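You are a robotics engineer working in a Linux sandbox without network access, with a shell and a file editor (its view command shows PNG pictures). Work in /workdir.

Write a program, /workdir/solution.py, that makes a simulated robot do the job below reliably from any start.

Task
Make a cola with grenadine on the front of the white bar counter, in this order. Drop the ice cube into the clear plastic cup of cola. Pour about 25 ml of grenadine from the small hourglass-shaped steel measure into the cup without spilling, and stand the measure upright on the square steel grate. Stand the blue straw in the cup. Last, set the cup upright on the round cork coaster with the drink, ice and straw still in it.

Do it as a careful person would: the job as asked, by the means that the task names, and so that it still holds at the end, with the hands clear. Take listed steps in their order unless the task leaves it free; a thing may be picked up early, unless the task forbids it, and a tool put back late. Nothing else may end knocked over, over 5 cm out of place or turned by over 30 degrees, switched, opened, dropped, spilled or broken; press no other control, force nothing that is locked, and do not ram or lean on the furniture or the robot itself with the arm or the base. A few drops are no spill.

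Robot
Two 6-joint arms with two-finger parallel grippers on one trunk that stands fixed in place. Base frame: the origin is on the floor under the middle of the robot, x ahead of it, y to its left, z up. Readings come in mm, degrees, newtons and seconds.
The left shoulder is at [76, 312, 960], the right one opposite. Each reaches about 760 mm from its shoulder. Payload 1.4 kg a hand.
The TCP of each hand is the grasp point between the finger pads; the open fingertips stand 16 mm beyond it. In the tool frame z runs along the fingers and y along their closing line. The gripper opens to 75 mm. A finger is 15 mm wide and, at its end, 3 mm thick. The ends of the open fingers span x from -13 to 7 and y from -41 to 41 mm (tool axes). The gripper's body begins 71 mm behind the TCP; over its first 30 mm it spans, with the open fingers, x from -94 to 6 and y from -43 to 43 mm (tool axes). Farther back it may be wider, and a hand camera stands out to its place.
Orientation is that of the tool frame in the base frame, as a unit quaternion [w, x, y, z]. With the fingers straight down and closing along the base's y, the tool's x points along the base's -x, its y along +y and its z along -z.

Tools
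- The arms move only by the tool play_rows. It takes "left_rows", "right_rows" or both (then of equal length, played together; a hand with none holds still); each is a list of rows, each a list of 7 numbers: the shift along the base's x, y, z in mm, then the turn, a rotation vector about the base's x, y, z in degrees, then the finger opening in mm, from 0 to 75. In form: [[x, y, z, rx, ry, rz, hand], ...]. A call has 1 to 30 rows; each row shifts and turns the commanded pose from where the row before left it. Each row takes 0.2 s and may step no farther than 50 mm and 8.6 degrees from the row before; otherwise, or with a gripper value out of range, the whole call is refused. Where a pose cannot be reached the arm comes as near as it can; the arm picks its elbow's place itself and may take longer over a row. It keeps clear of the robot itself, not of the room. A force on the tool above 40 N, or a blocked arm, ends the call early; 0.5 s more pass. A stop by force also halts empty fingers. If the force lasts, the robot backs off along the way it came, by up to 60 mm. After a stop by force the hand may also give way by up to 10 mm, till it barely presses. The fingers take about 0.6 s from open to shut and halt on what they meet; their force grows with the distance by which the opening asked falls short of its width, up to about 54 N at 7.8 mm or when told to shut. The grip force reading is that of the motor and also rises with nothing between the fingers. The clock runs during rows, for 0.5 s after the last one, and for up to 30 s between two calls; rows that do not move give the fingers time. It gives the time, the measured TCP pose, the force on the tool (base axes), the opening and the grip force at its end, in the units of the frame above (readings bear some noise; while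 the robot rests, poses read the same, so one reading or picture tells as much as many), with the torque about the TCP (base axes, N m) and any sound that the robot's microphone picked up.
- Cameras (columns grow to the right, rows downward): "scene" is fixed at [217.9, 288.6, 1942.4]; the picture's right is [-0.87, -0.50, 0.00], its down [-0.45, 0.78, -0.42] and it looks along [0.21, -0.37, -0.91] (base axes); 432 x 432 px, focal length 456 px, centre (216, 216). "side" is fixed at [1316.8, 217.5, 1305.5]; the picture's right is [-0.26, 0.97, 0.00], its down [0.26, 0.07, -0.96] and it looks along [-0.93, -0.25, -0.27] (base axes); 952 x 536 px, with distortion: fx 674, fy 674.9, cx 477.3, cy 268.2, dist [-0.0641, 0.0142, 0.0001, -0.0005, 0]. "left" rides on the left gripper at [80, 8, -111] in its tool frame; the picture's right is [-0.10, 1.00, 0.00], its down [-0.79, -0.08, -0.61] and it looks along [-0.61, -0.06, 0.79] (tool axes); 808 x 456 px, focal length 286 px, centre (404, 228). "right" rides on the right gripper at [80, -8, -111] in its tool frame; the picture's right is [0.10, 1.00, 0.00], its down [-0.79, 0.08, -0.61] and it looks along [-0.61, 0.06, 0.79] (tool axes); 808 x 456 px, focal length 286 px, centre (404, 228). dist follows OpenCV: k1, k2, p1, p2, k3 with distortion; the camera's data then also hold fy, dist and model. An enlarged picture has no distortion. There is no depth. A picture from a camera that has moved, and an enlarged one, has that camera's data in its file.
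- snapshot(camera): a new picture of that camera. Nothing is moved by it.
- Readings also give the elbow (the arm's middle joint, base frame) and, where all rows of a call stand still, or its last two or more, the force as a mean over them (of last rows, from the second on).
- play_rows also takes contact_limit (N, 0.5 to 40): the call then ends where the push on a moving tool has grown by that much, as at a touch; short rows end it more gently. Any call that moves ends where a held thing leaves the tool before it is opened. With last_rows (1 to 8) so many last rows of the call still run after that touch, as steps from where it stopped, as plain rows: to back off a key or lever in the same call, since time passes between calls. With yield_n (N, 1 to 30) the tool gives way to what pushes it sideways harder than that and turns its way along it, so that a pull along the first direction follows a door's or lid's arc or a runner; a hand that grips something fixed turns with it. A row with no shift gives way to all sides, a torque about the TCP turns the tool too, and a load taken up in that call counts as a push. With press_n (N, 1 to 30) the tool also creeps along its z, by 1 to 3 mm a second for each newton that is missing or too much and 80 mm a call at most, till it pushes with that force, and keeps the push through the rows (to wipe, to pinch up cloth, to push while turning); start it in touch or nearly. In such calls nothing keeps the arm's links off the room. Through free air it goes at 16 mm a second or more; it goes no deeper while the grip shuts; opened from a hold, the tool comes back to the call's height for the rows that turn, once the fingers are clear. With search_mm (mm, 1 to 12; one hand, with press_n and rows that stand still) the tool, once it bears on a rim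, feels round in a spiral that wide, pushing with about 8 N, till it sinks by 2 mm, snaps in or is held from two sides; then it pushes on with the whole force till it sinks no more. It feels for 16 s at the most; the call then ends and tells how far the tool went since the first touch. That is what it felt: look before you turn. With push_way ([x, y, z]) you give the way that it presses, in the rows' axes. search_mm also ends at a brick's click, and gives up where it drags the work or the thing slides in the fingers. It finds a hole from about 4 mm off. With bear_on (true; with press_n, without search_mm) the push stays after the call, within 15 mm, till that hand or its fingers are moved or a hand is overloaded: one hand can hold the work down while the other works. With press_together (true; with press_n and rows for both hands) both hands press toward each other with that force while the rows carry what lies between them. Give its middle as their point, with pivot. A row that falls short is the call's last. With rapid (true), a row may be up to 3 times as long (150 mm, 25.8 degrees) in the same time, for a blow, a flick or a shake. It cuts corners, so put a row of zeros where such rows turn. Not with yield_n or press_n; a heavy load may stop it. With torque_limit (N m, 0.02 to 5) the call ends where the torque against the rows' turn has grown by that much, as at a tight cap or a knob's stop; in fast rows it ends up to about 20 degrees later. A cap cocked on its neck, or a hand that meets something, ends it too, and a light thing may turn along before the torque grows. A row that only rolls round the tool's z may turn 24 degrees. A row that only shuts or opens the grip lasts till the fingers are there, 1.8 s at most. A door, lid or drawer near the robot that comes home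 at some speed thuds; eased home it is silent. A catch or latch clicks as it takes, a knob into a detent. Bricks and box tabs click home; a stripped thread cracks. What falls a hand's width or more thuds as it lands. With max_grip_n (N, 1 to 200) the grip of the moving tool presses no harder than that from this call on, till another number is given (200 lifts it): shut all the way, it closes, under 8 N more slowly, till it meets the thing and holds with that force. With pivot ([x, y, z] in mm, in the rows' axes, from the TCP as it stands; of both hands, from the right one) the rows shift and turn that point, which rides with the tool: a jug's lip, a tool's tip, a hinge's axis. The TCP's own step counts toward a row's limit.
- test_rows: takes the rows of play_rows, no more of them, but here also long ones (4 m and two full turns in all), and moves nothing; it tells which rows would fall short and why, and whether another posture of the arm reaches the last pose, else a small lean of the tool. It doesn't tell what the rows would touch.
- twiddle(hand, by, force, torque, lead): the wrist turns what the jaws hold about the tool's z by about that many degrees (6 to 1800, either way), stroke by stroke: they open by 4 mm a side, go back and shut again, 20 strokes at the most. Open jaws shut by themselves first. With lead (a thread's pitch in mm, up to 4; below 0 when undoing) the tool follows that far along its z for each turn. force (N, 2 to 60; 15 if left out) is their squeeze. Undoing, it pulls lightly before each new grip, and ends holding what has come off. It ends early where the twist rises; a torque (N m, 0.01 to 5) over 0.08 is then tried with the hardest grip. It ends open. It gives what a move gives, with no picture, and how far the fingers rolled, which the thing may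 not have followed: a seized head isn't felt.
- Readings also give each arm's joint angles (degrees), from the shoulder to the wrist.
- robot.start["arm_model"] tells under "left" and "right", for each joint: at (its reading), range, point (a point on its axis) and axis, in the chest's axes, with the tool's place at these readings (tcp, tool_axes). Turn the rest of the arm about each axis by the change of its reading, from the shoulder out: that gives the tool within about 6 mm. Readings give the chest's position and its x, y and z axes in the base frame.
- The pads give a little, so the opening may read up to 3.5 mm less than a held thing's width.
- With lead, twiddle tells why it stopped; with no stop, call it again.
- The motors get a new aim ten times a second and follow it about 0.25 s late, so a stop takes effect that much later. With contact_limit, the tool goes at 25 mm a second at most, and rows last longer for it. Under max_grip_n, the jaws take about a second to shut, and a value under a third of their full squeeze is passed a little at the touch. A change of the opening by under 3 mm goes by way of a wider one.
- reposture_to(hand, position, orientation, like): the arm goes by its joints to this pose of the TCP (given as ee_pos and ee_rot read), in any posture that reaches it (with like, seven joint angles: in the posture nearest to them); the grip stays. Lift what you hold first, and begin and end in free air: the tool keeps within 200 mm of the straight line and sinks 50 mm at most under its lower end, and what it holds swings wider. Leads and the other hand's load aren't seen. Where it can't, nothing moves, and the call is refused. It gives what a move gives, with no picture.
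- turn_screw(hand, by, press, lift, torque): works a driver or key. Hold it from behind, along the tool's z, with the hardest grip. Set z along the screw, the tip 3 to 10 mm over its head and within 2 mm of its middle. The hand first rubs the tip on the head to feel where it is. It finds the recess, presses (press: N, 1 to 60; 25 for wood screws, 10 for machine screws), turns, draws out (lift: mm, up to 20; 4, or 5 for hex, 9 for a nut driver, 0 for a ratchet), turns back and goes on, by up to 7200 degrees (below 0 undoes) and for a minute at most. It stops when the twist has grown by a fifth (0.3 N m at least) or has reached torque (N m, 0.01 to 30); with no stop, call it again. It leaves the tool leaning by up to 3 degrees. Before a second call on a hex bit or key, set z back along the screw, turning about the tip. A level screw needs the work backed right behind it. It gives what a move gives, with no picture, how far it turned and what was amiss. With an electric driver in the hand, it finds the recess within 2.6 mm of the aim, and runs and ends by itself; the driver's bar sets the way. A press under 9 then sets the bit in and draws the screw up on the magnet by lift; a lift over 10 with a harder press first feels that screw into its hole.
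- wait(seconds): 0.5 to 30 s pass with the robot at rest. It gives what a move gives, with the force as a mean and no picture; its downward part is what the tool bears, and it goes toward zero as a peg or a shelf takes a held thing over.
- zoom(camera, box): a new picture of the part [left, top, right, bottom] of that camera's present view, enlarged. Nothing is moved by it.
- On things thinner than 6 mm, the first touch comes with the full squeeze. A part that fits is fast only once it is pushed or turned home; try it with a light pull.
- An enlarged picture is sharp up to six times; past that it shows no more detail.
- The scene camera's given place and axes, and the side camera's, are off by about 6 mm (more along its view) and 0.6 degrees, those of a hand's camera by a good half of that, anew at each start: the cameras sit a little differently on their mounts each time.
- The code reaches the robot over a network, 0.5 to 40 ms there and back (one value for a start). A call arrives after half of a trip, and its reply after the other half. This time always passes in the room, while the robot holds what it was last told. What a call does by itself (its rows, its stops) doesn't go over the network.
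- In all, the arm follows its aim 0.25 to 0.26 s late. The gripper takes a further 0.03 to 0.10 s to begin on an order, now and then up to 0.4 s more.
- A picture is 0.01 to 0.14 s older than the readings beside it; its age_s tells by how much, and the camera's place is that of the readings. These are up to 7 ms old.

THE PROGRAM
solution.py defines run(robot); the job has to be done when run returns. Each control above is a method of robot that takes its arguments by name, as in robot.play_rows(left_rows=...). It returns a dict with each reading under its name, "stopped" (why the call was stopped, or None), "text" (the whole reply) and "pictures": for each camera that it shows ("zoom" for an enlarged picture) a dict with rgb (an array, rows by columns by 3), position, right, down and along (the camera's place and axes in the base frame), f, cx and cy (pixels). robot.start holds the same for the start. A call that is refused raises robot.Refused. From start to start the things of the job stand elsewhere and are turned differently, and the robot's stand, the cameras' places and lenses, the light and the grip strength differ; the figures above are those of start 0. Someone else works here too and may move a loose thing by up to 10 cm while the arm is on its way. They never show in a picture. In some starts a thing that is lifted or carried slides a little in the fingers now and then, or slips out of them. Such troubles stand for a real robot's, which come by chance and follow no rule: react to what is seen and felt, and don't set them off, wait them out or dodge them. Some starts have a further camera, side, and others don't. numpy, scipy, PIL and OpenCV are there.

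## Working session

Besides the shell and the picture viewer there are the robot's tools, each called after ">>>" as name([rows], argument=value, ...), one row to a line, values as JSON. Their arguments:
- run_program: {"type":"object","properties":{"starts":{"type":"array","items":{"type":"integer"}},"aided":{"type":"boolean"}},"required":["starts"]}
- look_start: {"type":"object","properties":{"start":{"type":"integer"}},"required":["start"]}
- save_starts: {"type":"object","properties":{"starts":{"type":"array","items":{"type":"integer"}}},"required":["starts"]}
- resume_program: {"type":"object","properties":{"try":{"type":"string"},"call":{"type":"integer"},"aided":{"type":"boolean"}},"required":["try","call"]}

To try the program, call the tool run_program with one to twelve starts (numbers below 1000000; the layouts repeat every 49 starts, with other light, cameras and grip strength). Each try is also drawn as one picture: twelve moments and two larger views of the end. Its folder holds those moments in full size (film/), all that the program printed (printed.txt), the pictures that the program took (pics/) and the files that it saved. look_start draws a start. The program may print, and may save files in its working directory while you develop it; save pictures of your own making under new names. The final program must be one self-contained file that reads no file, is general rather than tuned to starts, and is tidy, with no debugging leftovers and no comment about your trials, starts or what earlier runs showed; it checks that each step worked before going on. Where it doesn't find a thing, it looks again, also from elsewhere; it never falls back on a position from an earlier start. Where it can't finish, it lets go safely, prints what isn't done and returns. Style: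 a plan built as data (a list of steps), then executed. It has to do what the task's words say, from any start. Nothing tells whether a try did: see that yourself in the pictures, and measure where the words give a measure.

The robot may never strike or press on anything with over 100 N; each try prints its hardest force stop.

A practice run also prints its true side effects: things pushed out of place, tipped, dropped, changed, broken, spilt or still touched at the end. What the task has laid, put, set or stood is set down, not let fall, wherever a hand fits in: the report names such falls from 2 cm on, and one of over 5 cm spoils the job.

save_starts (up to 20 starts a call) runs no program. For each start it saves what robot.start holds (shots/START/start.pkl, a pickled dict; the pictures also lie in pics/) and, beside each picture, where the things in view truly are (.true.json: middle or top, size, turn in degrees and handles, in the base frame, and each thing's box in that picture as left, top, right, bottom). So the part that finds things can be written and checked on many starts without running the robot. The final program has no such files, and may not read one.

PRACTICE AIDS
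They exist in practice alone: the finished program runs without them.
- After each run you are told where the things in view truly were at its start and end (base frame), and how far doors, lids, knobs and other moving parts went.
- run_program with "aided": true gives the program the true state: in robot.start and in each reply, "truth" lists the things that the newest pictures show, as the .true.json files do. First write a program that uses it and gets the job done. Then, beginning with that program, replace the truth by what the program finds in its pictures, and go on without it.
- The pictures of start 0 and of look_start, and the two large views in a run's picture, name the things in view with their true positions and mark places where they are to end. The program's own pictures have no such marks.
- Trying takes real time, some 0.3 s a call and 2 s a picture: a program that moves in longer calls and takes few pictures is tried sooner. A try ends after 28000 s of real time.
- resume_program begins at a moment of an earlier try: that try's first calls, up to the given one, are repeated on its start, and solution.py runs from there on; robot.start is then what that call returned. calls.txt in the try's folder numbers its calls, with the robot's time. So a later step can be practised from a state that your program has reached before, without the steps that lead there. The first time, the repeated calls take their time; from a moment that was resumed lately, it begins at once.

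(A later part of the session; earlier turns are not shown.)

```bash
cd /workdir/dev; cat p7_task.py; cat dbg.py x1.py x3.py lib.py build.sh
```

```text
# ---------------------------------------------------------------- handling

class Bartender(Planner):
    """Picks things up and puts them where they belong."""

    def __init__(self, robot):
        super().__init__(robot)
        self.levels = {}        # of the drink, before a thing went into it
        self.poured_at = 0      # the tilt of the last pour

    def holder(self, shape):
        return next((arm for arm in self.arms if arm.held is shape), None)

    def search(self, shape):
        """Find a thing that has got lost."""
        self.loose.append(shape)
        try:
            self.survey()
        except Setback:
            self.loose.remove(shape)
            raise

    def needed(self, way, purpose):
        if way is None:
            raise Setback(f"no hand can {purpose} from here")
        return way

    def look(self, arm):
        """A picture from a hand, which also corrects its calibration and its hold."""
        view = arm.look()
        self.sight(arm, view)
        if arm.grasp and arm.grasp.slack:
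            pose, score = fit([view], arm.held, arm.tool @ arm.hold, arm.grasp.slack, pivot=arm.tool, caution=0.015)
            if score > self.LEAST_HAND_SCORE[arm.held]:
                arm.hold = np.linalg.inv(arm.tool) @ pose
        return view

    def sight_up(self, arm, shape):
        """Make sure of a thing's place as a hand comes up to it. The hand may have to make way for that."""
        view = self.look(arm)
        if not any([self.refit(shape), self.refit(shape, view)]):
            self.step_aside(arm, shape)
            self.watch(shape)

    def pick(self, grasp, arm, tool):
        shape, purpose = grasp.shape, f"pick up the {grasp.shape.name}"
        arm.opening = grasp.opening
        for stop in (0, 2):
            arm.travel(self.needed(self.way_to_pick(arm, grasp, tool), purpose).joints[stop], self.things)
            self.sight_up(arm, shape)
        way = self.needed(self.way_to_pick(arm, grasp, tool), purpose)
        if length(way.joints[2] - arm.joints) > 4:
            arm.travel(way.joints[2], self.things)
        if shape is STRAW:
            arm.follow(way.joints[3:-1], GENTLE)
            arm.lower(way.joints[-1])
        else:
            arm.follow(way.joints[3:], GENTLE)
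            arm.settle(way.joints[-1])
        arm.grip(0, grasp.force)
        if not grasp.holds(arm.width):
            arm.grip(grasp.opening)
            raise Setback(f"the fingers missed the {shape.name}")
        missed = np.linalg.inv(arm.tool) @ arm.chain.tool(way.joints[-1])
        missed[Y, 3] = 0
        arm.grasp, arm.hold = grasp, missed @ np.linalg.inv(tool)
        self.lift_out(shape)
        arm.follow(raised(arm.joints, np.array([15, 30])), GENTLE)
        if grasp.slack:
            self.look(arm)

    def lift_out(self, shape):
        del self.things[shape]
        if shape in self.loose:
            self.loose.remove(shape)
        if shape is CUP:
            self.things.pop(STRAW, None)

    def release(self, arm, opening):
        self.things[arm.held] = arm.tool @ arm.hold
        arm.grasp, arm.droop = None, np.zeros(6)
        arm.grip(opening)
        arm.withdraw(self.things)

    def set_down(self, arm, way):
        grasp = arm.grasp
        arm.travel(way.joints[0], self.things)
        arm.lower(way.joints[-1])
        foot = place(arm.tool @ arm.hold)
        self.release(arm, grasp.opening)
        self.things[grasp.shape] = arm.chain.tool(way.joints[-1]) @ arm.hold
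        self.things[grasp.shape][:2, 3] = foot[:2]
        self.park()

    def put_on_counter(self, arm):
        shape = arm.held
        self.set_down(arm, self.needed(self.way_to_counter(arm, arm.hold, arm.grasp), f"put the {shape.name} down"))
        self.loose.append(shape)

    def fetch(self, grasp, way, later=None):
        """Get a thing into a hand that can go a way with it, changing hands by way of the counter if need be."""
        def to_counter(arm, hold):
            return self.way_to_counter(arm, hold, grasp)

        for _ in range(3):
            if not self.holder(grasp.shape):
                if grasp.shape not in self.things:
                    self.search(grasp.shape)
                for shape in self.loose:
                    self.watch(shape)
                choice = self.choose(grasp, way, later) or self.choose(grasp, to_counter)
                self.pick(grasp, *self.needed(choice, f"pick up the {grasp.shape.name}"))
            arm = self.holder(grasp.shape)
            if way(arm, arm.hold):
                return arm
            self.put_on_counter(arm)
        raise Setback(f"no hand gets the {grasp.shape.name} to its place")

    def bring(self, grasp, target, way, later=None):
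        """Fetch a thing and hold it where a way begins, with the target freshly seen. Gives the arm and the way."""
        arm, purpose = self.fetch(grasp, way, later), f"reach the {target.name}"
        arm.travel(way(arm, arm.hold).joints[0], self.things)
        self.sight_up(arm, target)
        final = self.needed(way(arm, arm.hold), purpose)
        if length(final.joints[0] - arm.joints) > 1:
            arm.travel(final.joints[0], self.things)
        return arm, final

    def drink(self):
        """Look into the cup."""
        self.park()
        view = self.close_up(apply(self.things[CUP], cone((CUP_LIP, 0), (75, 135))))
        self.watch(CUP, view)
        return Drink(view, self.things[CUP])

    def ice_is_awkward(self):
        ways = (self.way_to_pick(arm, ICE_GRASP, tool) for arm in self.arms for tool in ICE_GRASP.tools)
        return ICE in self.things and not any(way and way.cost < 10 for way in ways)

    def draw_ice(self, arm):
        """Slide the cube nearer."""
        arm.opening = 0
        arm.travel(self.way_to_draw_ice(arm).joints[0], self.things)
        self.sight_up(arm, ICE)
        way = self.needed(self.way_to_draw_ice(arm), "reach the ice cube")
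        arm.travel(way.joints[0], self.things)
        arm.settle(way.joints[0])
        start = place(arm.tool)
        arm.follow(raised(way.joints[1:], -14), GENTLE)
        self.things[ICE] = shift((place(arm.tool) - start) * (1, 1, 0)) @ self.things[ICE]
        arm.droop = np.zeros(6)
        arm.follow(raised(arm.joints, np.array([15, 30])), GENTLE)
        self.survey()

    def drop_ice(self):
        if ICE not in self.levels:
            self.levels[ICE] = self.drink().level()
        for _ in range(3):
            if self.ice_is_awkward():
                costs = {arm: way.cost for arm in self.arms if (way := self.way_to_draw_ice(arm))}
                if costs:
                    self.draw_ice(min(costs, key=costs.get))
        arm, way = self.bring(ICE_GRASP, CUP, self.way_to_drop_ice)
        arm.settle(way.joints[0])
        arm.follow(way.joints[1:], GENTLE)
        arm.grasp = None
        arm.grip(38)
        arm.follow(way.joints[::-1], STEADY)

    def ice_is_in(self):
        if ICE in self.things or self.holder(ICE):
            return False
        drink = self.drink()
        self.levels[MEASURE] = drink.level()
        return drink.ice()[1] > 60 or self.levels[MEASURE] > self.levels[ICE] + 2.5

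    def pour(self):
        arm, way = self.bring(MEASURE_GRASP, CUP, self.way_to_pour, self.way_to_grate)
        arm.settle(way.joints[0])
        arm.follow(way.joints[1:], (7, 2.4))
        self.robot.wait(seconds=3)
        self.poured_at = self.tilt
        arm.follow(way.joints[::-1], STEADY)
        self.robot.wait(seconds=1)

    def dose_is_in(self):
        """Measure the dose by the drink's level. If it is short, the next pour goes steeper."""
        if not self.poured_at:
            return False
        dose = (self.drink().level() - self.levels[MEASURE]) * Drink.ML_PER_MM
        print(f"The drink has risen by about {dose:.0f} ml.")
        self.tilt = min(self.poured_at + (DOSE - dose) / ML_PER_DEGREE, POUR[-1, 0])
        return dose > DOSE - 5 or self.poured_at == POUR[-1, 0] and dose > DOSE / 2

    def stand_measure(self):
        self.set_down(*self.bring(MEASURE_GRASP, GRATE, self.way_to_grate))

    def stands_on(self, shape, base, reach):
        """Whether a thing is seen upright within so many mm of the middle of a base."""
        if shape not in self.things or shape in self.loose:
            return False
        if not self.refit(shape):
            del self.things[shape]
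            return False
        if base in self.loose:
            self.loose.remove(base)
        return np.abs(place(np.linalg.inv(self.things[base]) @ self.things[shape])[:2]).max() < reach

    def measure_is_on_grate(self):
        return self.stands_on(MEASURE, GRATE, 52)

    def insert_straw(self):
        if not self.holder(STRAW):
            self.ice_spot = self.drink().ice()[0]
        arm, way = self.bring(STRAW_GRASP, CUP, self.way_to_insert)
        arm.settle(way.joints[0])
        arm.follow(way.joints[1:-1], GENTLE)
        arm.lower(way.joints[-1])
        self.release(arm, 24)

    def straw_is_in(self):
        if STRAW in self.loose or self.holder(STRAW):
            return False
        pose = self.drink().straw()
        self.things.pop(STRAW, None)
        if pose is not None:
            self.things[STRAW] = pose
        return pose is not None

    def serve(self):
        self.set_down(*self.bring(CUP_GRASP, COASTER, self.way_to_coaster))

    def cup_is_on_coaster(self):
        return self.stands_on(CUP, COASTER, 15)

    def recover(self):
        """After a setback: get the hands clear and look at everything anew."""
        for arm in self.arms:
            if arm.grasp and not arm.grasp.holds(arm.width):
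                arm.grasp = None
            if not arm.grasp and np.abs(arm.joints[1:] - PARK[1:]).max() > 8:
                arm.withdraw(self.things)
        self.survey()

    def let_go(self):
        for arm in self.arms:
            with suppress(Setback):
                if arm.grasp:
                    self.put_on_counter(arm)
        with suppress(Setback):
            self.park()


# -------------------------------------------------------------------- plan

@dataclass(frozen=True)
class Step:
    words: str
    action: Callable
    done: Callable


PLAN = [
    Step("raise the arms", Bartender.unfold, Bartender.arms_are_raised),
    Step("find the things", Bartender.survey, Bartender.things_are_found),
    Step("calibrate the arms", Bartender.calibrate_arms, Bartender.arms_are_calibrated),
    Step("drop the ice cube into the cup", Bartender.drop_ice, Bartender.ice_is_in),
    Step("pour the grenadine into the cup", Bartender.pour, Bartender.dose_is_in),
    Step("stand the measure on the grate", Bartender.stand_measure, Bartender.measure_is_on_grate),
    Step("stand the straw in the cup", Bartender.insert_straw, Bartender.straw_is_in),
    Step("set the cup on the coaster", Bartender.serve, Bartender.cup_is_on_coaster),
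    Step("have the straw in the served cup", Bartender.insert_straw, Bartender.straw_is_in),
]
ATTEMPTS = 4


def carry_out(bar, step):
    """Tells whether the step has worked."""
    for attempt in range(ATTEMPTS):
        try:
            if attempt:
                bar.recover()
            if step.done(bar):
                return True
            step.action(bar)
            if step.done(bar):
                return True
            raise Setback("it hasn't worked")
        except (Setback, bar.robot.Refused) as setback:
            print(f"Trying to {step.words}: {setback}.")
    return False


def run(robot):
    bar = Bartender(robot)
    for index, step in enumerate(PLAN):
        if not carry_out(bar, step):
            bar.let_go()
            print("Not done: " + "; ".join(rest.words for rest in PLAN[index:]) + ".")
            return
    print("The drink stands on the coaster.")


# ======== dev instrumentation (not part of the final program)
import resource, faulthandler, pickle, time, traceback, io, sys
np.set_printoptions(precision=1, suppress=True, linewidth=200)
_N = {'ice cube': ICE, 'clear plastic cup': CUP, 'spirit measure': MEASURE, 'drip tray grate': GRATE, 'paper straw': STRAW, 'coaster': COASTER}
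class Keep:
    def append(s, x):
        with open('keep.pkl', 'ab') as f: pickle.dump(x, f)
class D:
    truth = {}; t = 0; bar = None; n = 0; side = False; robot = None; keep = Keep(); told = {}; sidepic = None; moves = []; resume = None; calibrated = False; W = None; log = open('log.txt', 'w')
faulthandler.enable(D.log)
def say(*a): print(f'[{D.t:.0f}]', *a, file=D.log, flush=True)
def tell(*a): say(*a); print(f'[{D.t:.0f}]', *a)
class Proxy:
    def __init__(s, r): s._r = r; s.start = r.start; s.Refused = r.Refused; s.calls = 0; s._note(r.start)
    def _note(s, r):
        D.t = r.get('time', D.t)
        for t in r.get('truth') or []:
            k = _N.get(t['name'])
            if not k: continue
            D.truth[k] = t; old = D.told.setdefault(k, t)
            held = D.bar and any(a.held is k or (a.held is CUP and k in (ICE, STRAW)) for a in D.bar.arms)
            if held or (k is ICE and D.bar and ICE not in D.bar.loose): D.told[k] = t
            elif length(np.subtract(t['centre'], old['centre'])) > 2.5:
                say('  MOVED', k.name, np.subtract(t['centre'], old['centre']), 'tilt', t.get('tilt'), 'hands', [int(length(place(a.tool) - old['centre'])) for a in D.bar.arms] if D.bar else '', 'call', s.calls); D.told[k] = t
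        for k, v in r.items():
            if 'out of reach' in k or 'sound' in k or 'heard' in k or 'micro' in k: say('  reply', k[:40], str(v)[:150])
        if r.get('stopped'): tell('  STOPPED', r['stopped'])
        return r
    def __getattr__(s, name):
        f = getattr(s._r, name)
        def g(**k): s.calls += 1; return s._note(f(**k))
        return g
def rel(k):
    "true centre of k in the frame the program uses"
    t = D.truth.get(k)
    if not t: return None
    c = np.array(t['centre'])
    return c + (np.r_[np.r_[c[:2] - D.W[0], 1] @ D.W[1], 0] if D.W else 0)
def align():
    ks = [k for k in D.bar.things if k in D.truth and k is not STRAW and length(place(D.bar.things[k])[:2] - D.truth[k]['centre'][:2]) < 15]
    if len(ks) < 3: return
    A = np.array([[*D.truth[k]['centre'][:2], 1] for k in ks]); B = np.array([place(D.bar.things[k])[:2] for k in ks]) - A[:, :2]
    m = A[:, :2].mean(0); D.W = m, np.linalg.lstsq(np.vstack([np.c_[A[:, :2] - m, A[:, 2]], [[40, 0, 0], [0, 40, 0]]]), np.vstack([B, np.zeros((2, 2))]), rcond=None)[0]
def centre(k, pose): return apply(pose, UP[None] * k.height / 2)[0]
def err(k, pose):
    if k not in D.truth: return k.name
    ax = X if k is STRAW else Z
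    return f"{k.name} est-true {centre(k, pose) - rel(k)} tilt {np.degrees(np.arccos(min(1, abs(pose[Z, ax])))):.0f}/{D.truth[k].get('tilt')}"
def savepic(tag, view, marks=()):
    im = view.rgb.copy()
    for k, p in marks:
        for u in np.nan_to_num(view.project(apply(p, k.outline(view, p)[0])))[::2]: cv2.circle(im, (int(u[0] + .5), int(u[1] + .5)), 0 if len(im) < 440 else 1, (0, 255, 0), -1)
    D.n += 1; cv2.imwrite(f'd{D.n:03d}_{tag}.jpg', im[..., ::-1]); return D.n
def keep(tag, v, **more):
    th = dict(D.bar.things)
    for a in D.bar.arms:
        if a.held: th[a.held] = a.tool @ a.hold
    D.keep.append(dict(tag=tag, t=D.t, n=D.n, rgb=v.rgb, focal=v.focal, centre=v.centre, pose=v.pose, free=v.free, things={k.name: p for k, p in th.items()}, truth={k.name: {**D.truth[k], 'rel': rel(k)} for k in D.truth}, **more))
def side(tag, point, half=110):
    if not D.side or not D.sidepic: return
    p = D.sidepic; v = View(p, camera_pose(p)); h = half * v.focal / length(point - place(v.pose))
    u = np.clip(v.project(np.array(point)[None])[0], (1.8 * h, h), np.array(p['rgb'].shape[1::-1]) - (1.8 * h, h))
    z = D.robot.zoom(camera='side', box=[int(u[0] - 1.77 * h), int(u[1] - h), int(u[0] + 1.77 * h), int(u[1] + h)])['pictures']['zoom']
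    savepic('side_' + tag, View(z, camera_pose(z))); D.keep.append(dict(tag='side_' + tag, t=D.t, pic=z, truth={k.name: t for k, t in D.truth.items()}))
def wrap(owner, name):
    def deco(f):
        old = owner[name] if isinstance(owner, dict) else getattr(owner, name)
        new = lambda *a, **k: f(old, *a, **k)
        owner.__setitem__(name, new) if isinstance(owner, dict) else setattr(owner, name, new)
    return deco
@wrap(Bar, '__init__')
def _(old, s, r): old(s, r); D.bar = s; D.sidepic = r.start['pictures'].get('side')
@wrap(Bar, 'sight')
def _(old, s, arm, view, *a):
    t0 = arm.tool; view.score = 0; n = len(arm.model.sightings); old(s, arm, view, *a)
    if D.calibrated:
        say('sight %.2f' % view.score, *(('chi %.1f' % length(arm.model.misfits[-1]), difference(arm.tool, t0)[:3]) if len(arm.model.sightings) > n else ()))
        keep('hand', view, side=arm.side, tool=arm.tool, held=arm.held and arm.held.name)
@wrap(Bar, 'close_up')
def _(old, s, *a): v = old(s, *a); keep('scene', v); return v
@wrap(Bar, 'mosaic')
def _(old, s):
    v = old(s); say('mosaic')
    if D.calibrated: keep('mosaic', v); savepic('mosaic', v)
    return v
_infind = []
@wrap(TopView, 'find')
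def _(old, s, shape, *a):
    _infind.append(1); r = old(s, shape, *a); _infind.pop(); say('find %.2f' % r[1], err(shape, r[0])); return r
@wrap(globals(), 'fit')
def _(old, views, shape, pose, *a, **k):
    r = old(views, shape, pose, *a, **k)
    if not _infind and shape not in (TIPS, Drink.LIP): say('held' if k.get('pivot') is not None else 'fit', 'scene' if views[0].rgb.shape[1] == 432 else 'hand', '%.2f' % r[1], difference(r[0], pose), err(shape, r[0]), 'pic', [savepic('fit', v, [(shape, r[0])]) for v in views])
    return r
@wrap(Arm, 'steer')
def _(old, s, w, **k):
    pre = dict(q0=s.reading, lead0=s.lead, droop=s.droop); old(s, w, **k)
    D.moves.append(dict(**pre, side=s.side, held=s.held and s.held.name, goal=s.model.readings(w), cmd=s.nominal.solve(s.aim), q=s.reading, err=difference(s.tool, s.chain.tool(w[-1])), t=D.t, **k))
@wrap(Arm, 'settle')
def _(old, s, joints, *a):
    c = D.robot.calls; e0 = place(s.tool) - place(s.chain.tool(joints)); old(s, joints, *a); e = place(s.tool) - place(s.chain.tool(joints))
    say('settle', e0, '->', e, D.robot.calls - c)
@wrap(Arm, 'lower')
def _(old, s, joints):
    c = D.robot.calls; h = old(s, joints); say('lower', difference(s.tool, s.chain.tool(joints)), D.robot.calls - c, 'z', D.truth.get(s.held, {}).get('foot_top_z')); return h
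@wrap(Arm, 'grip')
def _(old, s, opening, *a):
    t0 = s.tool; h = s.held
    if opening == 0: side('pre', place(s.tool))
    old(s, opening, *a); say('grip', opening, s.side, s.width, 'tcp', place(s.tool), 'shifted', difference(s.tool, t0)[:3], 'q', np.round(s.reading))
@wrap(Bartender, 'pick')
def _(old, s, g, arm, tool):
    say('pick', g.shape.name, arm.side, 'pitch %.0f' % np.degrees(np.arcsin(-tool[2, 2])), place(tool)); old(s, g, arm, tool); side('held', place(arm.tool) - 20 * UP); say('picked call', D.robot.calls, err(arm.held, arm.tool @ arm.hold))
@wrap(Bartender, 'release')
def _(old, s, arm, *a):
    k = arm.held; side('release', place(arm.tool) - 40 * UP); say('release w', arm.width, err(k, arm.tool @ arm.hold), 'z', D.truth.get(k, {}).get('foot_top_z')); old(s, arm, *a); say('released', D.truth.get(k))
class Pk(pickle.Pickler):
    def persistent_id(s, o):
        if o is D.robot: return 'robot'
        if isinstance(o, (Shape, Grasp)): return next(k for k, v in globals().items() if v is o)
        if isinstance(o, type) and o.__name__ in globals() and globals()[o.__name__] is o and o.__module__ == Bar.__module__: return o.__name__
class Upk(pickle.Unpickler):
    def persistent_load(s, k): return D.robot if k == 'robot' else globals()[k]
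def checkpoint(name):
    for v in (D.bar.overview, D.bar.landmarks.scene): v._fields = {}; v.__dict__.pop('logs', None)
    Pk(open(f'state_{name}.pkl', 'wb')).dump((D.bar, D.W, D.sidepic, D.robot.calls)); say('CHECKPOINT', name, 'call', D.robot.calls)
@wrap(globals(), 'carry_out')
def _(old, bar, step):
    i = PLAN.index(step)
    if i > 2: checkpoint(i)
    t0 = time.time(); r = old(bar, step); say('==', step.words, r, 'real %.0f' % (time.time() - t0))
    if i == 2:
        D.calibrated = True; align()
        for a in bar.arms: say('cal', a.side, a.model.values[:6], a.model.values[12:18], 'chi', length(a.model.misfits))
    if i in (3, 4, 6, 7) and CUP in bar.things: side('cup', place(bar.things[CUP]) + (41 if i < 6 else 70) * UP, 55 if i < 6 else 90)
    return r
@wrap(Setback, '__init__')
def _(old, s, *a): say('SETBACK', *a); old(s, *a)
_run = run
def _resumed(bar, i):
    for step in PLAN[i:]:
        if not carry_out(bar, step): return
def run(robot):
    D.robot = Proxy(robot); t0 = time.time()
    try:
        if D.resume:
            D.bar, D.W, D.sidepic, D.robot.calls = Upk(open(D.resume[0], 'rb')).load(); D.calibrated = True; _resumed(D.bar, D.resume[1])
        else: _run(D.robot)
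    except Exception: traceback.print_exc(file=sys.stdout)
    tell('calls', D.robot.calls, 'real %.0f' % (time.time() - t0), 'cpu %.0f' % time.process_time(), 'MB', resource.getrusage(0).ru_maxrss // 1024)
    pickle.dump(D.moves, open('moves.pkl', 'wb'))
D.side = True
@wrap(Bartender, 'bring')
def _(old, s, g, *a):
    r = old(s, g, *a); checkpoint('bring_' + g.shape.name.split()[0] + '_' + a[0].name); say('brought', err(g.shape, r[0].tool @ r[0].hold), 'cost %.1f' % r[1].cost); return r
@wrap(Arm, 'follow')
def _(old, s, path, pace):
    old(s, path, pace)
    if s.opening == 0 and not s.held and pace == GENTLE: side('draw', place(s.tool), 80); say('draw tool', place(s.tool), 'ice', rel(ICE))
    if pace == (7, 2.4): side('pour', place(D.bar.things[CUP]) + 80 * UP, 100); savepic('pour', s.look()); tell('pour', err(MEASURE, s.tool @ s.hold), s.width)
@wrap(Drink, 'level')
def _(old, s): r = old(s); say('level', r, 'pic', savepic('drink', s.view)); return r
@wrap(Drink, 'ice')
def _(old, s): r = old(s); say('ice', r, np.subtract(D.truth[ICE]['centre'], D.truth[CUP]['centre']) if D.truth else ''); return r
@wrap(Drink, 'straw')
def _(old, s): r = old(s); say('straw %.2f' % s.straw_score, r is not None and err(STRAW, r), 'pic', savepic('drink', s.view, [] if r is None else [(STRAW, r)])); return r
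@wrap(Bartender, 'draw_ice')
def _(old, s, arm):
    c0 = np.array(D.truth[ICE]['centre']) if D.truth else 0; say('draw', arm.side); old(s, arm); tell('drawn', D.truth and (D.truth[ICE]['centre'] - c0, D.truth[ICE]), err(ICE, s.things[ICE]))
D.side = True
D.resume = ('/workdir/runs/015_start242/state_3.pkl', 3)
def _resumed(b, i):
    arm = b.arms[0]
    def note(tag):
        side(tag, place(arm.tool), 50); r = D.robot.wait(seconds=0.5)
        tell(tag, 'tool', place(arm.tool), 'F', r['left_contact_force'], 'ice', D.truth[ICE]['centre'], D.truth[ICE]['yaw'], D.truth[ICE]['tilt'])
    for depth in (8, 16, 28):
        arm.opening = 0
        way = b.way_to_draw_ice(arm); arm.travel(way.joints[0], b.things); note('above')
        height = arm.lower(way.joints[1]); note('lowered')
        for share in (0, 0.1, 0.2, 0.35):
            q = way.joints[1] + share * (way.joints[2] - way.joints[1])
            q0 = way.joints[1] + max(0, share - 0.05) * (way.joints[2] - way.joints[1])
            arm.steer(raised(np.array([q0, q]), height - depth), learn=0); note(f'd{depth} s{share}')
        arm.droop = np.zeros(6); arm.follow(raised(arm.joints, np.array([15, 30])), GENTLE)
        b.things[ICE][:2, 3] = rel(ICE)[:2]
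import glob,pickle,time,sys
for _f in sorted(glob.glob('/workdir/dev/p[0-9]_*.py')): exec(compile(open(_f).read(),_f,'exec'))
np.set_printoptions(precision=2,suppress=True,linewidth=200)
NAMES={ICE:'ice cube',CUP:'clear plastic cup',MEASURE:'spirit measure',GRATE:'drip tray grate',STRAW:'paper straw',COASTER:'coaster'}
def mosaics():
    for d,rgb,f,c,M,th in pickle.load(open('/workdir/dev/mos.pkl','rb')):
        yield d,View(dict(rgb=rgb,f=f,cx=c[0]+.5,cy=c[1]+.5),M),th
def draw(v,shape,pose,im=None,col=(0,255,0)):
    im=v.rgb.copy() if im is None else im
    for u in np.nan_to_num(v.project(apply(pose,shape.outline(v,pose)[0]))): cv2.circle(im,(int(round(u[0])),int(round(u[1]))),0,col,-1)
    return im
def sheet(ims,cols,f='/workdir/dev/a.png'):
    ims=list(ims); h=max(i.shape[0] for i in ims); w=max(i.shape[1] for i in ims)
    ims=[np.pad(i,((0,h-i.shape[0]),(0,w-i.shape[1]),(0,0))) for i in ims]; ims+=[ims[0]*0]*(-len(ims)%cols)
    cv2.imwrite(f,np.vstack([np.hstack(ims[i:i+cols]) for i in range(0,len(ims),cols)])[...,::-1])
def kept(path):
    f=open(path,'rb'); out=[]
    while f.peek(1):
        x=pickle.load(f); out+=x if isinstance(x,list) else [x]
    return out
#!/bin/bash
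cd /workdir/dev; cat p[0-9]_*.py > ../solution.py
if [ "$1" != final ]; then cat dbg.py ${2:-/dev/null} >> ../solution.py; fi
python -c "import ast;ast.parse(open('/workdir/solution.py').read())"; wc -l ../solution.py
```

```bash
cd /workdir; ls runs | tail -30; echo; cat runs/017_start291/printed.txt; tail -60 runs/017_start291/log.txt
```

```text
011_start0
012_start0
012_start1
013_start0
014_start16
014_start46
014_start50
015_start207
015_start212
015_start220
015_start226
015_start227
015_start229
015_start230
015_start234
015_start235
015_start237
015_start242
015_start244
016_start242
017_start247
017_start250
017_start254
017_start261
017_start269
017_start278
017_start283
017_start284
017_start291
017_start293

[119] drawn (array([-24.,  13.,   0.]), {'name': 'ice cube', 'centre': [696.0, 66.0, 912.0], 'size': [26.0, 26.0, 24.0], 'yaw': 12.0, 'tilt': 0, 'foot_top_z': [900.0, 924.0]}) ice cube est-true [3.5 0.9 0. ] tilt 0/0
[150] drawn (array([-82.,  78.,   0.]), {'name': 'ice cube', 'centre': [614.0, 144.0, 912.0], 'size': [26.0, 26.0, 24.0], 'yaw': 14.0, 'tilt': 0, 'foot_top_z': [900.0, 924.0]}) ice cube est-true [3.4 0.1 0. ] tilt 0/0
[232] pour measure est-true [2.8 1.5 2.8] tilt 67/66 42.0
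The drink has risen by about 25 ml.
The drink stands on the coaster.
[376] calls 229 real 1337 cpu 79 MB 519
[288] fit scene 0.49 [ 2.1 -1.5 -0.   0.   0.   1.3] straw est-true [ 2.3  0.7 -0.5] tilt 90/90 pic [61]
[288] fit hand 0.95 [-1.4 -0.2 -0.   0.   0.  -0. ] straw est-true [-1.2  2.1 -0.5] tilt 90/90 pic [62]
[292] settle [-1.4 -0.1 -2.3] -> [-1.4 -0.1 -2.3] 0
[295] lower [ 1.8  0.1  0.5  0.1 -0.4 -0.2] 4 z None
[298] grip 0 left 6.4 tcp [506.  318.3 917.7] shifted [-0.  -0.4 -0.4] q [-2. 36. 70. 56. 89. -2.]
[300] picked call 180 straw est-true [0.3 2.8 0.6] tilt 90/90
[309] sight 0.60 chi 1.7 [ 0.2  0.2 -0. ]
[309] fit scene 0.59 [-1.4 -0.1  0.   0.   0.   0. ] cup est-true [ 0.8  1.3 -0.5] tilt 0/0 pic [65]
[309] fit hand 0.00 [ 0.7 -4.4  0.   0.   0.   0. ] cup est-true [ 1.4 -3.  -0.5] tilt 0/0 pic [66]
[312] CHECKPOINT bring_straw_cup call 185
[312] brought straw est-true [0.9 3.  2. ] tilt 19/19 cost 5.2
[312] settle [ 0.4 -0.4 -0.1] -> [ 0.4 -0.4 -0.1] 0
[317] settle [ 0.1  0.8 -0.7] -> [ 0.1  0.8 -0.7] 0
[319] lower [ 0.5  0.8  2.2  0.1 -1.2  0.5] 4 z [903.0, 1049.0]
[319] release w 6.0 straw est-true [1.8 3.6 1.5] tilt 19/19 z [903.0, 1049.0]
[321]   MOVED straw [-1.  5. -1.] tilt 22 hands [69, 756] call 192
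[321] grip 24 left 23.9 tcp [ 517.9   88.9 1041.3] shifted [0.  0.3 1.3] q [  44.   35.   79.   37.  153. -103.]
[322]   MOVED straw [ 8.  1. -7.] tilt 35 hands [70, 760] call 193
[322] released {'name': 'paper straw', 'centre': [549.0, 82.0, 968.0], 'size': [7.0, 7.0, 150.0], 'yaw': -168.0, 'tilt': 35, 'foot_top_z': [904.0, 1032.0]}
[332] fit scene 0.68 [ 2.3 -0.1  0.   0.   0.   0. ] cup est-true [ 2.   2.3 -0.5] tilt 0/0 pic [68]
[332] straw 0.98 straw est-true [ 2.6  3.1 -1.5] tilt 34/35 pic 69
[332] == stand the straw in the cup True real 162
[332] CHECKPOINT 7 call 197
[332] fit scene 0.90 [ 0. -0.  0.  0.  0.  0.] coaster est-true [0.9 0.3 0. ] tilt 0/0 pic [71]
[332] fit scene 0.70 [ 0.2 -0.3  0.   0.   0.   0. ] cup est-true [ 2.3  2.  -0.5] tilt 0/0 pic [72]
[332] pick cup right pitch 50 [ -2.  -37.4  74. ]
[339] sight 0.46 chi 1.5 [-0.  -0.3 -0.9]
[339] fit scene 0.50 [-0.1 -1.1  0.   0.   0.   0. ] cup est-true [ 2.5  0.7 -0.5] tilt 0/0 pic [73]
[339] fit hand 0.47 [2.3 3.9 0.  0.  0.  0. ] cup est-true [ 4.9  4.6 -0.5] tilt 0/0 pic [74]
[343] sight 0.42 chi 1.9 [-0.1  0.3  0.8]
[343] fit scene 0.19 [-1.  -3.3  0.   0.   0.   0. ] cup est-true [ 3.3  0.8 -0.5] tilt 0/0 pic [75]
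[343] fit hand 0.50 [ 0.6 -0.2  0.   0.   0.   0. ] cup est-true [ 4.9  3.9 -0.5] tilt 0/0 pic [76]
[348] settle [1.7 0.8 0. ] -> [1.7 0.8 0. ] 0
[351]   MOVED straw [-3. -3.  0.] tilt 35 hands [626, 56] call 208
[351] grip 0 right 8.0 tcp [564.   29.1 966.5] shifted [-0.5  1.  -7.5] q [ 36.  52.  37.  46. 103.  23.]
[353] sight 0.46 chi 3.4 [-0.  -0.2 -0.7]
[353] held hand 0.69 [ 3.   0.  -6.6 -5.   8.3 -7. ] cup est-true [14.9  9.1 -6.8] tilt 10/2 pic [78]
[353] picked call 211 cup est-true [14.9  9.1 -6.8] tilt 10/2
[358] sight 0.27
[358] held hand 0.64 [ 0.7  1.1 -0.5  0.8  0.5  0. ] cup est-true [14.8  8.9 -7.3] tilt 2/9 pic [80]
[358] fit scene 0.79 [-0.1  0.2  0.   0.   0.   0. ] coaster est-true [2.  0.5 0. ] tilt 0/0 pic [81]
[358] fit hand 0.38 [-1.9 -2.   0.   0.   0.   0. ] coaster est-true [ 0.1 -1.6  0. ] tilt 0/0 pic [82]
[361] CHECKPOINT bring_cup_coaster call 215
[361] brought cup est-true [13.8  9.8 -7.2] tilt 1/10 cost 0.3
[364] settle [-0.8 -0.7 -0.8] -> [-0.8 -0.7 -0.8] 0
[368]   MOVED coaster [4. 1. 0.] tilt 0 hands [797, 84] call 222
[368] lower [ 2.9  1.6 -2.5  0.4 -1.   0. ] 6 z [900.0, 1004.0]
[368] release w 7.3 cup est-true [13.5 10.9 -7.7] tilt 1/12 z [900.0, 1004.0]
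[369]   MOVED cup [ 6. -6. -5.] tilt 0 hands [793, 40] call 224
[369]   MOVED straw [ 55. -29.   3.] tilt 35 hands [769, 50] call 224
[369] grip 34 right 34.4 tcp [ 538.3 -143.7  974.1] shifted [ 1.4 -0.3  0.1] q [ 16.  15. 102.   6.  84.   4.]
[371]   MOVED straw [-2.  1. -4.] tilt 34 hands [816, 34] call 225
[371] released {'name': 'clear plastic cup', 'centre': [545.0, -116.0, 947.0], 'size': [82.0, 80.0, 82.0], 'yaw': -43.0, 'tilt': 0, 'foot_top_z': [906.0, 988.0]}
[376] fit scene 0.76 [ -5.  -16.1   0.    0.    0.    0. ] cup est-true [ 3.3  1.  -0.5] tilt 0/0 pic [84]
[376] == set the cup on the coaster True real 170
[376] CHECKPOINT 8 call 228
[376] fit scene 0.71 [0.4 0.2 0.  0.  0.  0. ] cup est-true [ 3.7  1.2 -0.5] tilt 0/0 pic [86]
[376] straw 0.96 straw est-true [6.7 1.2 0.9] tilt 30/34 pic 87
[376] == have the straw in the served cup True real 1
[376] calls 229 real 1337 cpu 79 MB 519
```

```bash
cd /workdir; cat runs/017_start250/printed.txt; tail -62 runs/017_start250/log.txt
```

```text
[161] pour measure est-true [-0.8 -0.5  1.3] tilt 67/69 40.2
The drink has risen by about 28 ml.
The drink stands on the coaster.
[288] calls 180 real 1135 cpu 55 MB 463
[201] pick straw left pitch 82 [60.2  0.  17.1]
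[206] sight 0.83 chi 3.2 [ 0.2  0.2 -0.3]
[206] fit scene 0.95 [-0.4  0.1 -0.   0.   0.   0. ] straw est-true [-0.  -1.6 -0.5] tilt 90/90 pic [49]
[206] fit hand 0.98 [ 2.  -0.7  0.   0.   0.  -0. ] straw est-true [ 2.  -2.3 -0.5] tilt 90/90 pic [50]
[210] sight 0.83 chi 1.8 [ 0.  -0.1  0.1]
[210] fit scene 0.96 [-4.1  0.7  0.   0.   0.   0.2] straw est-true [-2.4 -1.7 -0.5] tilt 90/90 pic [51]
[210] fit hand 0.98 [ 3.1 -0.5  0.   0.   0.  -0.2] straw est-true [ 0.6 -2.2 -0.5] tilt 90/90 pic [52]
[214] settle [-0.1  0.2 -1.7] -> [-0.1  0.2 -1.7] 0
[217] lower [ 1.2 -0.1  0.1  0.  -0.6  0. ] 5 z None
[221] grip 0 left 6.2 tcp [480.2 268.8 917. ] shifted [-1.6 -0.3 -0.2] q [ 4. 36. 70. 62. 90.  7.]
[223] picked call 134 straw est-true [ 1.  -1.2 -0.7] tilt 90/90
[228] sight 0.00
[228] fit scene 0.58 [0.1 1.3 0.  0.  0.  0. ] cup est-true [-0.4  0.7 -0.5] tilt 0/0 pic [55]
[228] fit hand 0.00 [-1.8  2.3  0.   0.   0.   0. ] cup est-true [-2.2  3.  -0.5] tilt 0/0 pic [56]
[228] CHECKPOINT bring_straw_cup call 137
[228] brought straw est-true [1.9 0.1 0.7] tilt 4/176 cost 0.3
[228] settle [ 1.1  1.1 -0. ] -> [ 1.1  1.1 -0. ] 0
[234] settle [0.6 0.3 0.8] -> [0.6 0.3 0.8] 0
[236] lower [-0.1  1.   0.6 -0.5 -0.7  0.1] 4 z [904.0, 1054.0]
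[236] release w 6.2 straw est-true [ 1.3 -1.6  0.6] tilt 4/176 z [904.0, 1054.0]
[237]   MOVED straw [6. 2. 0.] tilt 171 hands [63, 673] call 144
[237] grip 24 left 24.1 tcp [ 497.2   -2.9 1036.8] shifted [ 0.1 -0.9 -2.7] q [ 36.  16. 127. -64.  96.   6.]
[239] released {'name': 'paper straw', 'centre': [519.0, -8.0, 979.0], 'size': [7.0, 7.0, 150.0], 'yaw': -123.0, 'tilt': 171, 'foot_top_z': [904.0, 1053.0]}
[245] fit scene 0.67 [-0.1 -1.1  0.   0.   0.   0. ] cup est-true [-0.5 -0.4 -0.5] tilt 0/0 pic [58]
[245] straw 0.96 straw est-true [-0.7  0.1 -1.7] tilt 12/171 pic 59
[245] == stand the straw in the cup True real 163
[245] CHECKPOINT 7 call 148
[245] fit scene 0.88 [0. 0. 0. 0. 0. 0.] coaster est-true [-1.1  0.5  0. ] tilt 0/0 pic [61]
[245] fit scene 0.67 [ 0.2 -0.2  0.   0.   0.   0. ] cup est-true [-0.3 -0.6 -0.5] tilt 0/0 pic [62]
[245] pick cup right pitch 60 [-2.  37.4 74. ]
[251] sight 0.59 chi 2.4 [-0.6 -0.2 -0. ]
[251] fit scene 0.59 [-0.1 -0.9  0.   0.   0.   0. ] cup est-true [-0.8 -1.4 -0.5] tilt 0/0 pic [63]
[251] fit hand 0.59 [1.7 2.3 0.  0.  0.  0. ] cup est-true [ 0.9  0.9 -0.5] tilt 0/0 pic [64]
[255] sight 0.64 chi 2.6 [0.  0.4 0.1]
[255] fit scene 0.50 [-1.4 -0.4  0.   0.   0.   0. ] cup est-true [-0.8  0.4 -0.5] tilt 0/0 pic [65]
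[255] fit hand 0.69 [ 0.5 -0.3  0.   0.   0.   0. ] cup est-true [-0.4  0.  -0.5] tilt 0/0 pic [66]
[259] settle [-0.4 -1.1 -1.4] -> [-0.4 -1.1 -1.4] 0
[262]   MOVED cup [0. 3. 1.] tilt 1 hands [697, 55] call 159
[262]   MOVED straw [-1.  6.  0.] tilt 170 hands [683, 64] call 159
[262] grip 0 right 5.1 tcp [458.2   1.3 972.5] shifted [ 2.4  1.2 -0.2] q [38. 35. 64. 50. 93. -7.]
[264] sight 0.61 chi 1.9 [-0.2 -0.1 -0.2]
[264] held hand 0.78 [1.2 4.1 0.3 0.9 0.6 0.9] cup est-true [ 0.6  0.5 -0. ] tilt 1/2 pic [68]
[264] picked call 162 cup est-true [ 0.6  0.5 -0. ] tilt 1/2
[269] sight 0.49 chi 1.2 [ 0.1 -0.   0. ]
[269] held hand 0.73 [ 0.3  0.3 -0.3  0.2  0.4 -0.1] cup est-true [2.6 1.6 0.3] tilt 1/1 pic [70]
[269] fit scene 0.48 [0.4 0.1 0.  0.  0.  0. ] coaster est-true [-1.2  0.8  0. ] tilt 0/0 pic [71]
[269] fit hand 0.47 [-0.8 -0.5  0.   0.   0.   0. ] coaster est-true [-2.   0.4  0. ] tilt 0/0 pic [72]
[272] CHECKPOINT bring_cup_coaster call 166
[272] brought cup est-true [2.1 1.2 0.2] tilt 0/1 cost 0.3
[276] settle [0.7 0.5 3.7] -> [0.4 0.2 1.2] 1
[279]   MOVED coaster [3. 1. 0.] tilt 0 hands [829, 85] call 173
[279] lower [ 3.2  0.9 -0.4  0.2 -0.9 -0.1] 6 z [905.0, 989.0]
[279] release w 5.2 cup est-true [ 2.8  1.4 -0.6] tilt 1/1 z [905.0, 989.0]
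[280] grip 34 right 34.1 tcp [ 392.3 -152.2  977.7] shifted [-0.2  0.3  0.6] q [ 26.   2. 107.  38.  94.  -8.]
[283] released {'name': 'clear plastic cup', 'centre': [422.0, -182.0, 947.0], 'size': [82.0, 80.0, 82.0], 'yaw': -47.0, 'tilt': 0, 'foot_top_z': [906.0, 988.0]}
[288] fit scene 0.72 [-3.5 -1.3  0.   0.  -0.  -0. ] cup est-true [-1.   0.2 -0.5] tilt 0/0 pic [74]
[288] == set the cup on the coaster True real 166
[288] CHECKPOINT 8 call 179
[288] fit scene 0.69 [ 0.   0.2  0.   0.  -0.   0. ] cup est-true [-1.   0.4 -0.5] tilt 0/0 pic [76]
[288] straw 0.96 straw est-true [-1.   2.2 -0.5] tilt 11/170 pic 77
[288] == have the straw in the served cup True real 1
[288] calls 180 real 1135 cpu 55 MB 463
```

```bash
cd /workdir/dev; rm -f a.png; cat tile.py; python tile.py a.png 2 808 ../runs/017_start291/d076*.jpg ../runs/017_start291/d078*.jpg ../runs/017_start291/d080*.jpg ../runs/017_start250/d068*.jpg; grep -h "held hand" ../runs/017_*/log.txt | grep cup | cut -c1-150
```

```text
import sys
from PIL import Image, ImageDraw
# usage: tile.py out cols scale files...
out=sys.argv[1]; cols=int(sys.argv[2]); sc=float(sys.argv[3]); ims=[]
for f in sys.argv[4:]:
    im=Image.open(f).convert('RGB')
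    if sc>20: k=sc/im.width
    else: k=sc
    im=im.resize((int(im.width*k),int(im.height*k)),Image.LANCZOS)
    ImageDraw.Draw(im).text((3,3),'/'.join(f.split('/')[-3:]),fill=(255,255,0)); ims.append(im)
w=max(i.width for i in ims);h=max(i.height for i in ims)
M=Image.new('RGB',(w*cols,h*((len(ims)+cols-1)//cols)))
for k,i in enumerate(ims): M.paste(i,(k%cols*w,k//cols*h))
M.save(out)
[264] held hand 0.67 [ 5.4  0.7  0.1  1.9 -0.2  2.5] cup est-true [ 2.3 -1.  -0.3] tilt 2/3 pic [68]
[269] held hand 0.70 [ 0.7 -0.2  0.2 -0.2 -0.6  0.4] cup est-true [ 1.6 -2.7  0.7] tilt 1/2 pic [70]
[264] held hand 0.78 [1.2 4.1 0.3 0.9 0.6 0.9] cup est-true [ 0.6  0.5 -0. ] tilt 1/2 pic [68]
[269] held hand 0.73 [ 0.3  0.3 -0.3  0.2  0.4 -0.1] cup est-true [2.6 1.6 0.3] tilt 1/1 pic [70]
[282] held hand 0.62 [ 0.8 -4.6  1.8 -1.1 -0.5 -0.2] cup est-true [ 2.5 -1.3  0.6] tilt 1/1 pic [70]
[288] held hand 0.70 [ 0.1  0.5 -0.1  0.4 -0.  -0.1] cup est-true [ 0.3 -2.4  3.1] tilt 1/2 pic [72]
[382] held hand 0.75 [ 4.9  3.3 -0.   1.8 -1.5  3.1] cup est-true [ 6.9 -3.5  0.7] tilt 2/3 pic [86]
[387] held hand 0.79 [-0.2  1.3  0.   0.2 -0.1 -0. ] cup est-true [ 4.7 -3.4  0.7] tilt 0/2 pic [88]
[466] held hand 0.74 [ 5.4  1.7 -0.2  2.3 -1.3  1.1] cup est-true [ 2.3 -2.8 -0.8] tilt 2/3 pic [113]
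[473] held hand 0.68 [ 0.6 -0.3  0.2 -0.6 -1.   0.2] cup est-true [ 2.  -1.3  1.1] tilt 1/2 pic [115]
[388] held hand 0.66 [ 6.3 -0.3  0.7 -1.6 -1.4 -2.9] cup est-true [5.9 5.3 0.6] tilt 3/3 pic [83]
[394] held hand 0.58 [ 0.1  0.4 -0.1  0.1  0.4 -0.5] cup est-true [ 8.2  1.6 -0.9] tilt 1/1 pic [85]
[353] held hand 0.69 [ 3.   0.  -6.6 -5.   8.3 -7. ] cup est-true [14.9  9.1 -6.8] tilt 10/2 pic [78]
[358] held hand 0.64 [ 0.7  1.1 -0.5  0.8  0.5  0. ] cup est-true [14.8  8.9 -7.3] tilt 2/9 pic [80]
[306] held hand 0.69 [ 4.9 -2.   2.2 -1.6 -1.5 -1.9] cup est-true [0.8 2.6 1. ] tilt 2/3 pic [73]
[311] held hand 0.66 [ 0.5 -0.2 -0.1 -0.3 -0.4 -0.1] cup est-true [2.  0.9 0.3] tilt 1/1 pic [75]
```

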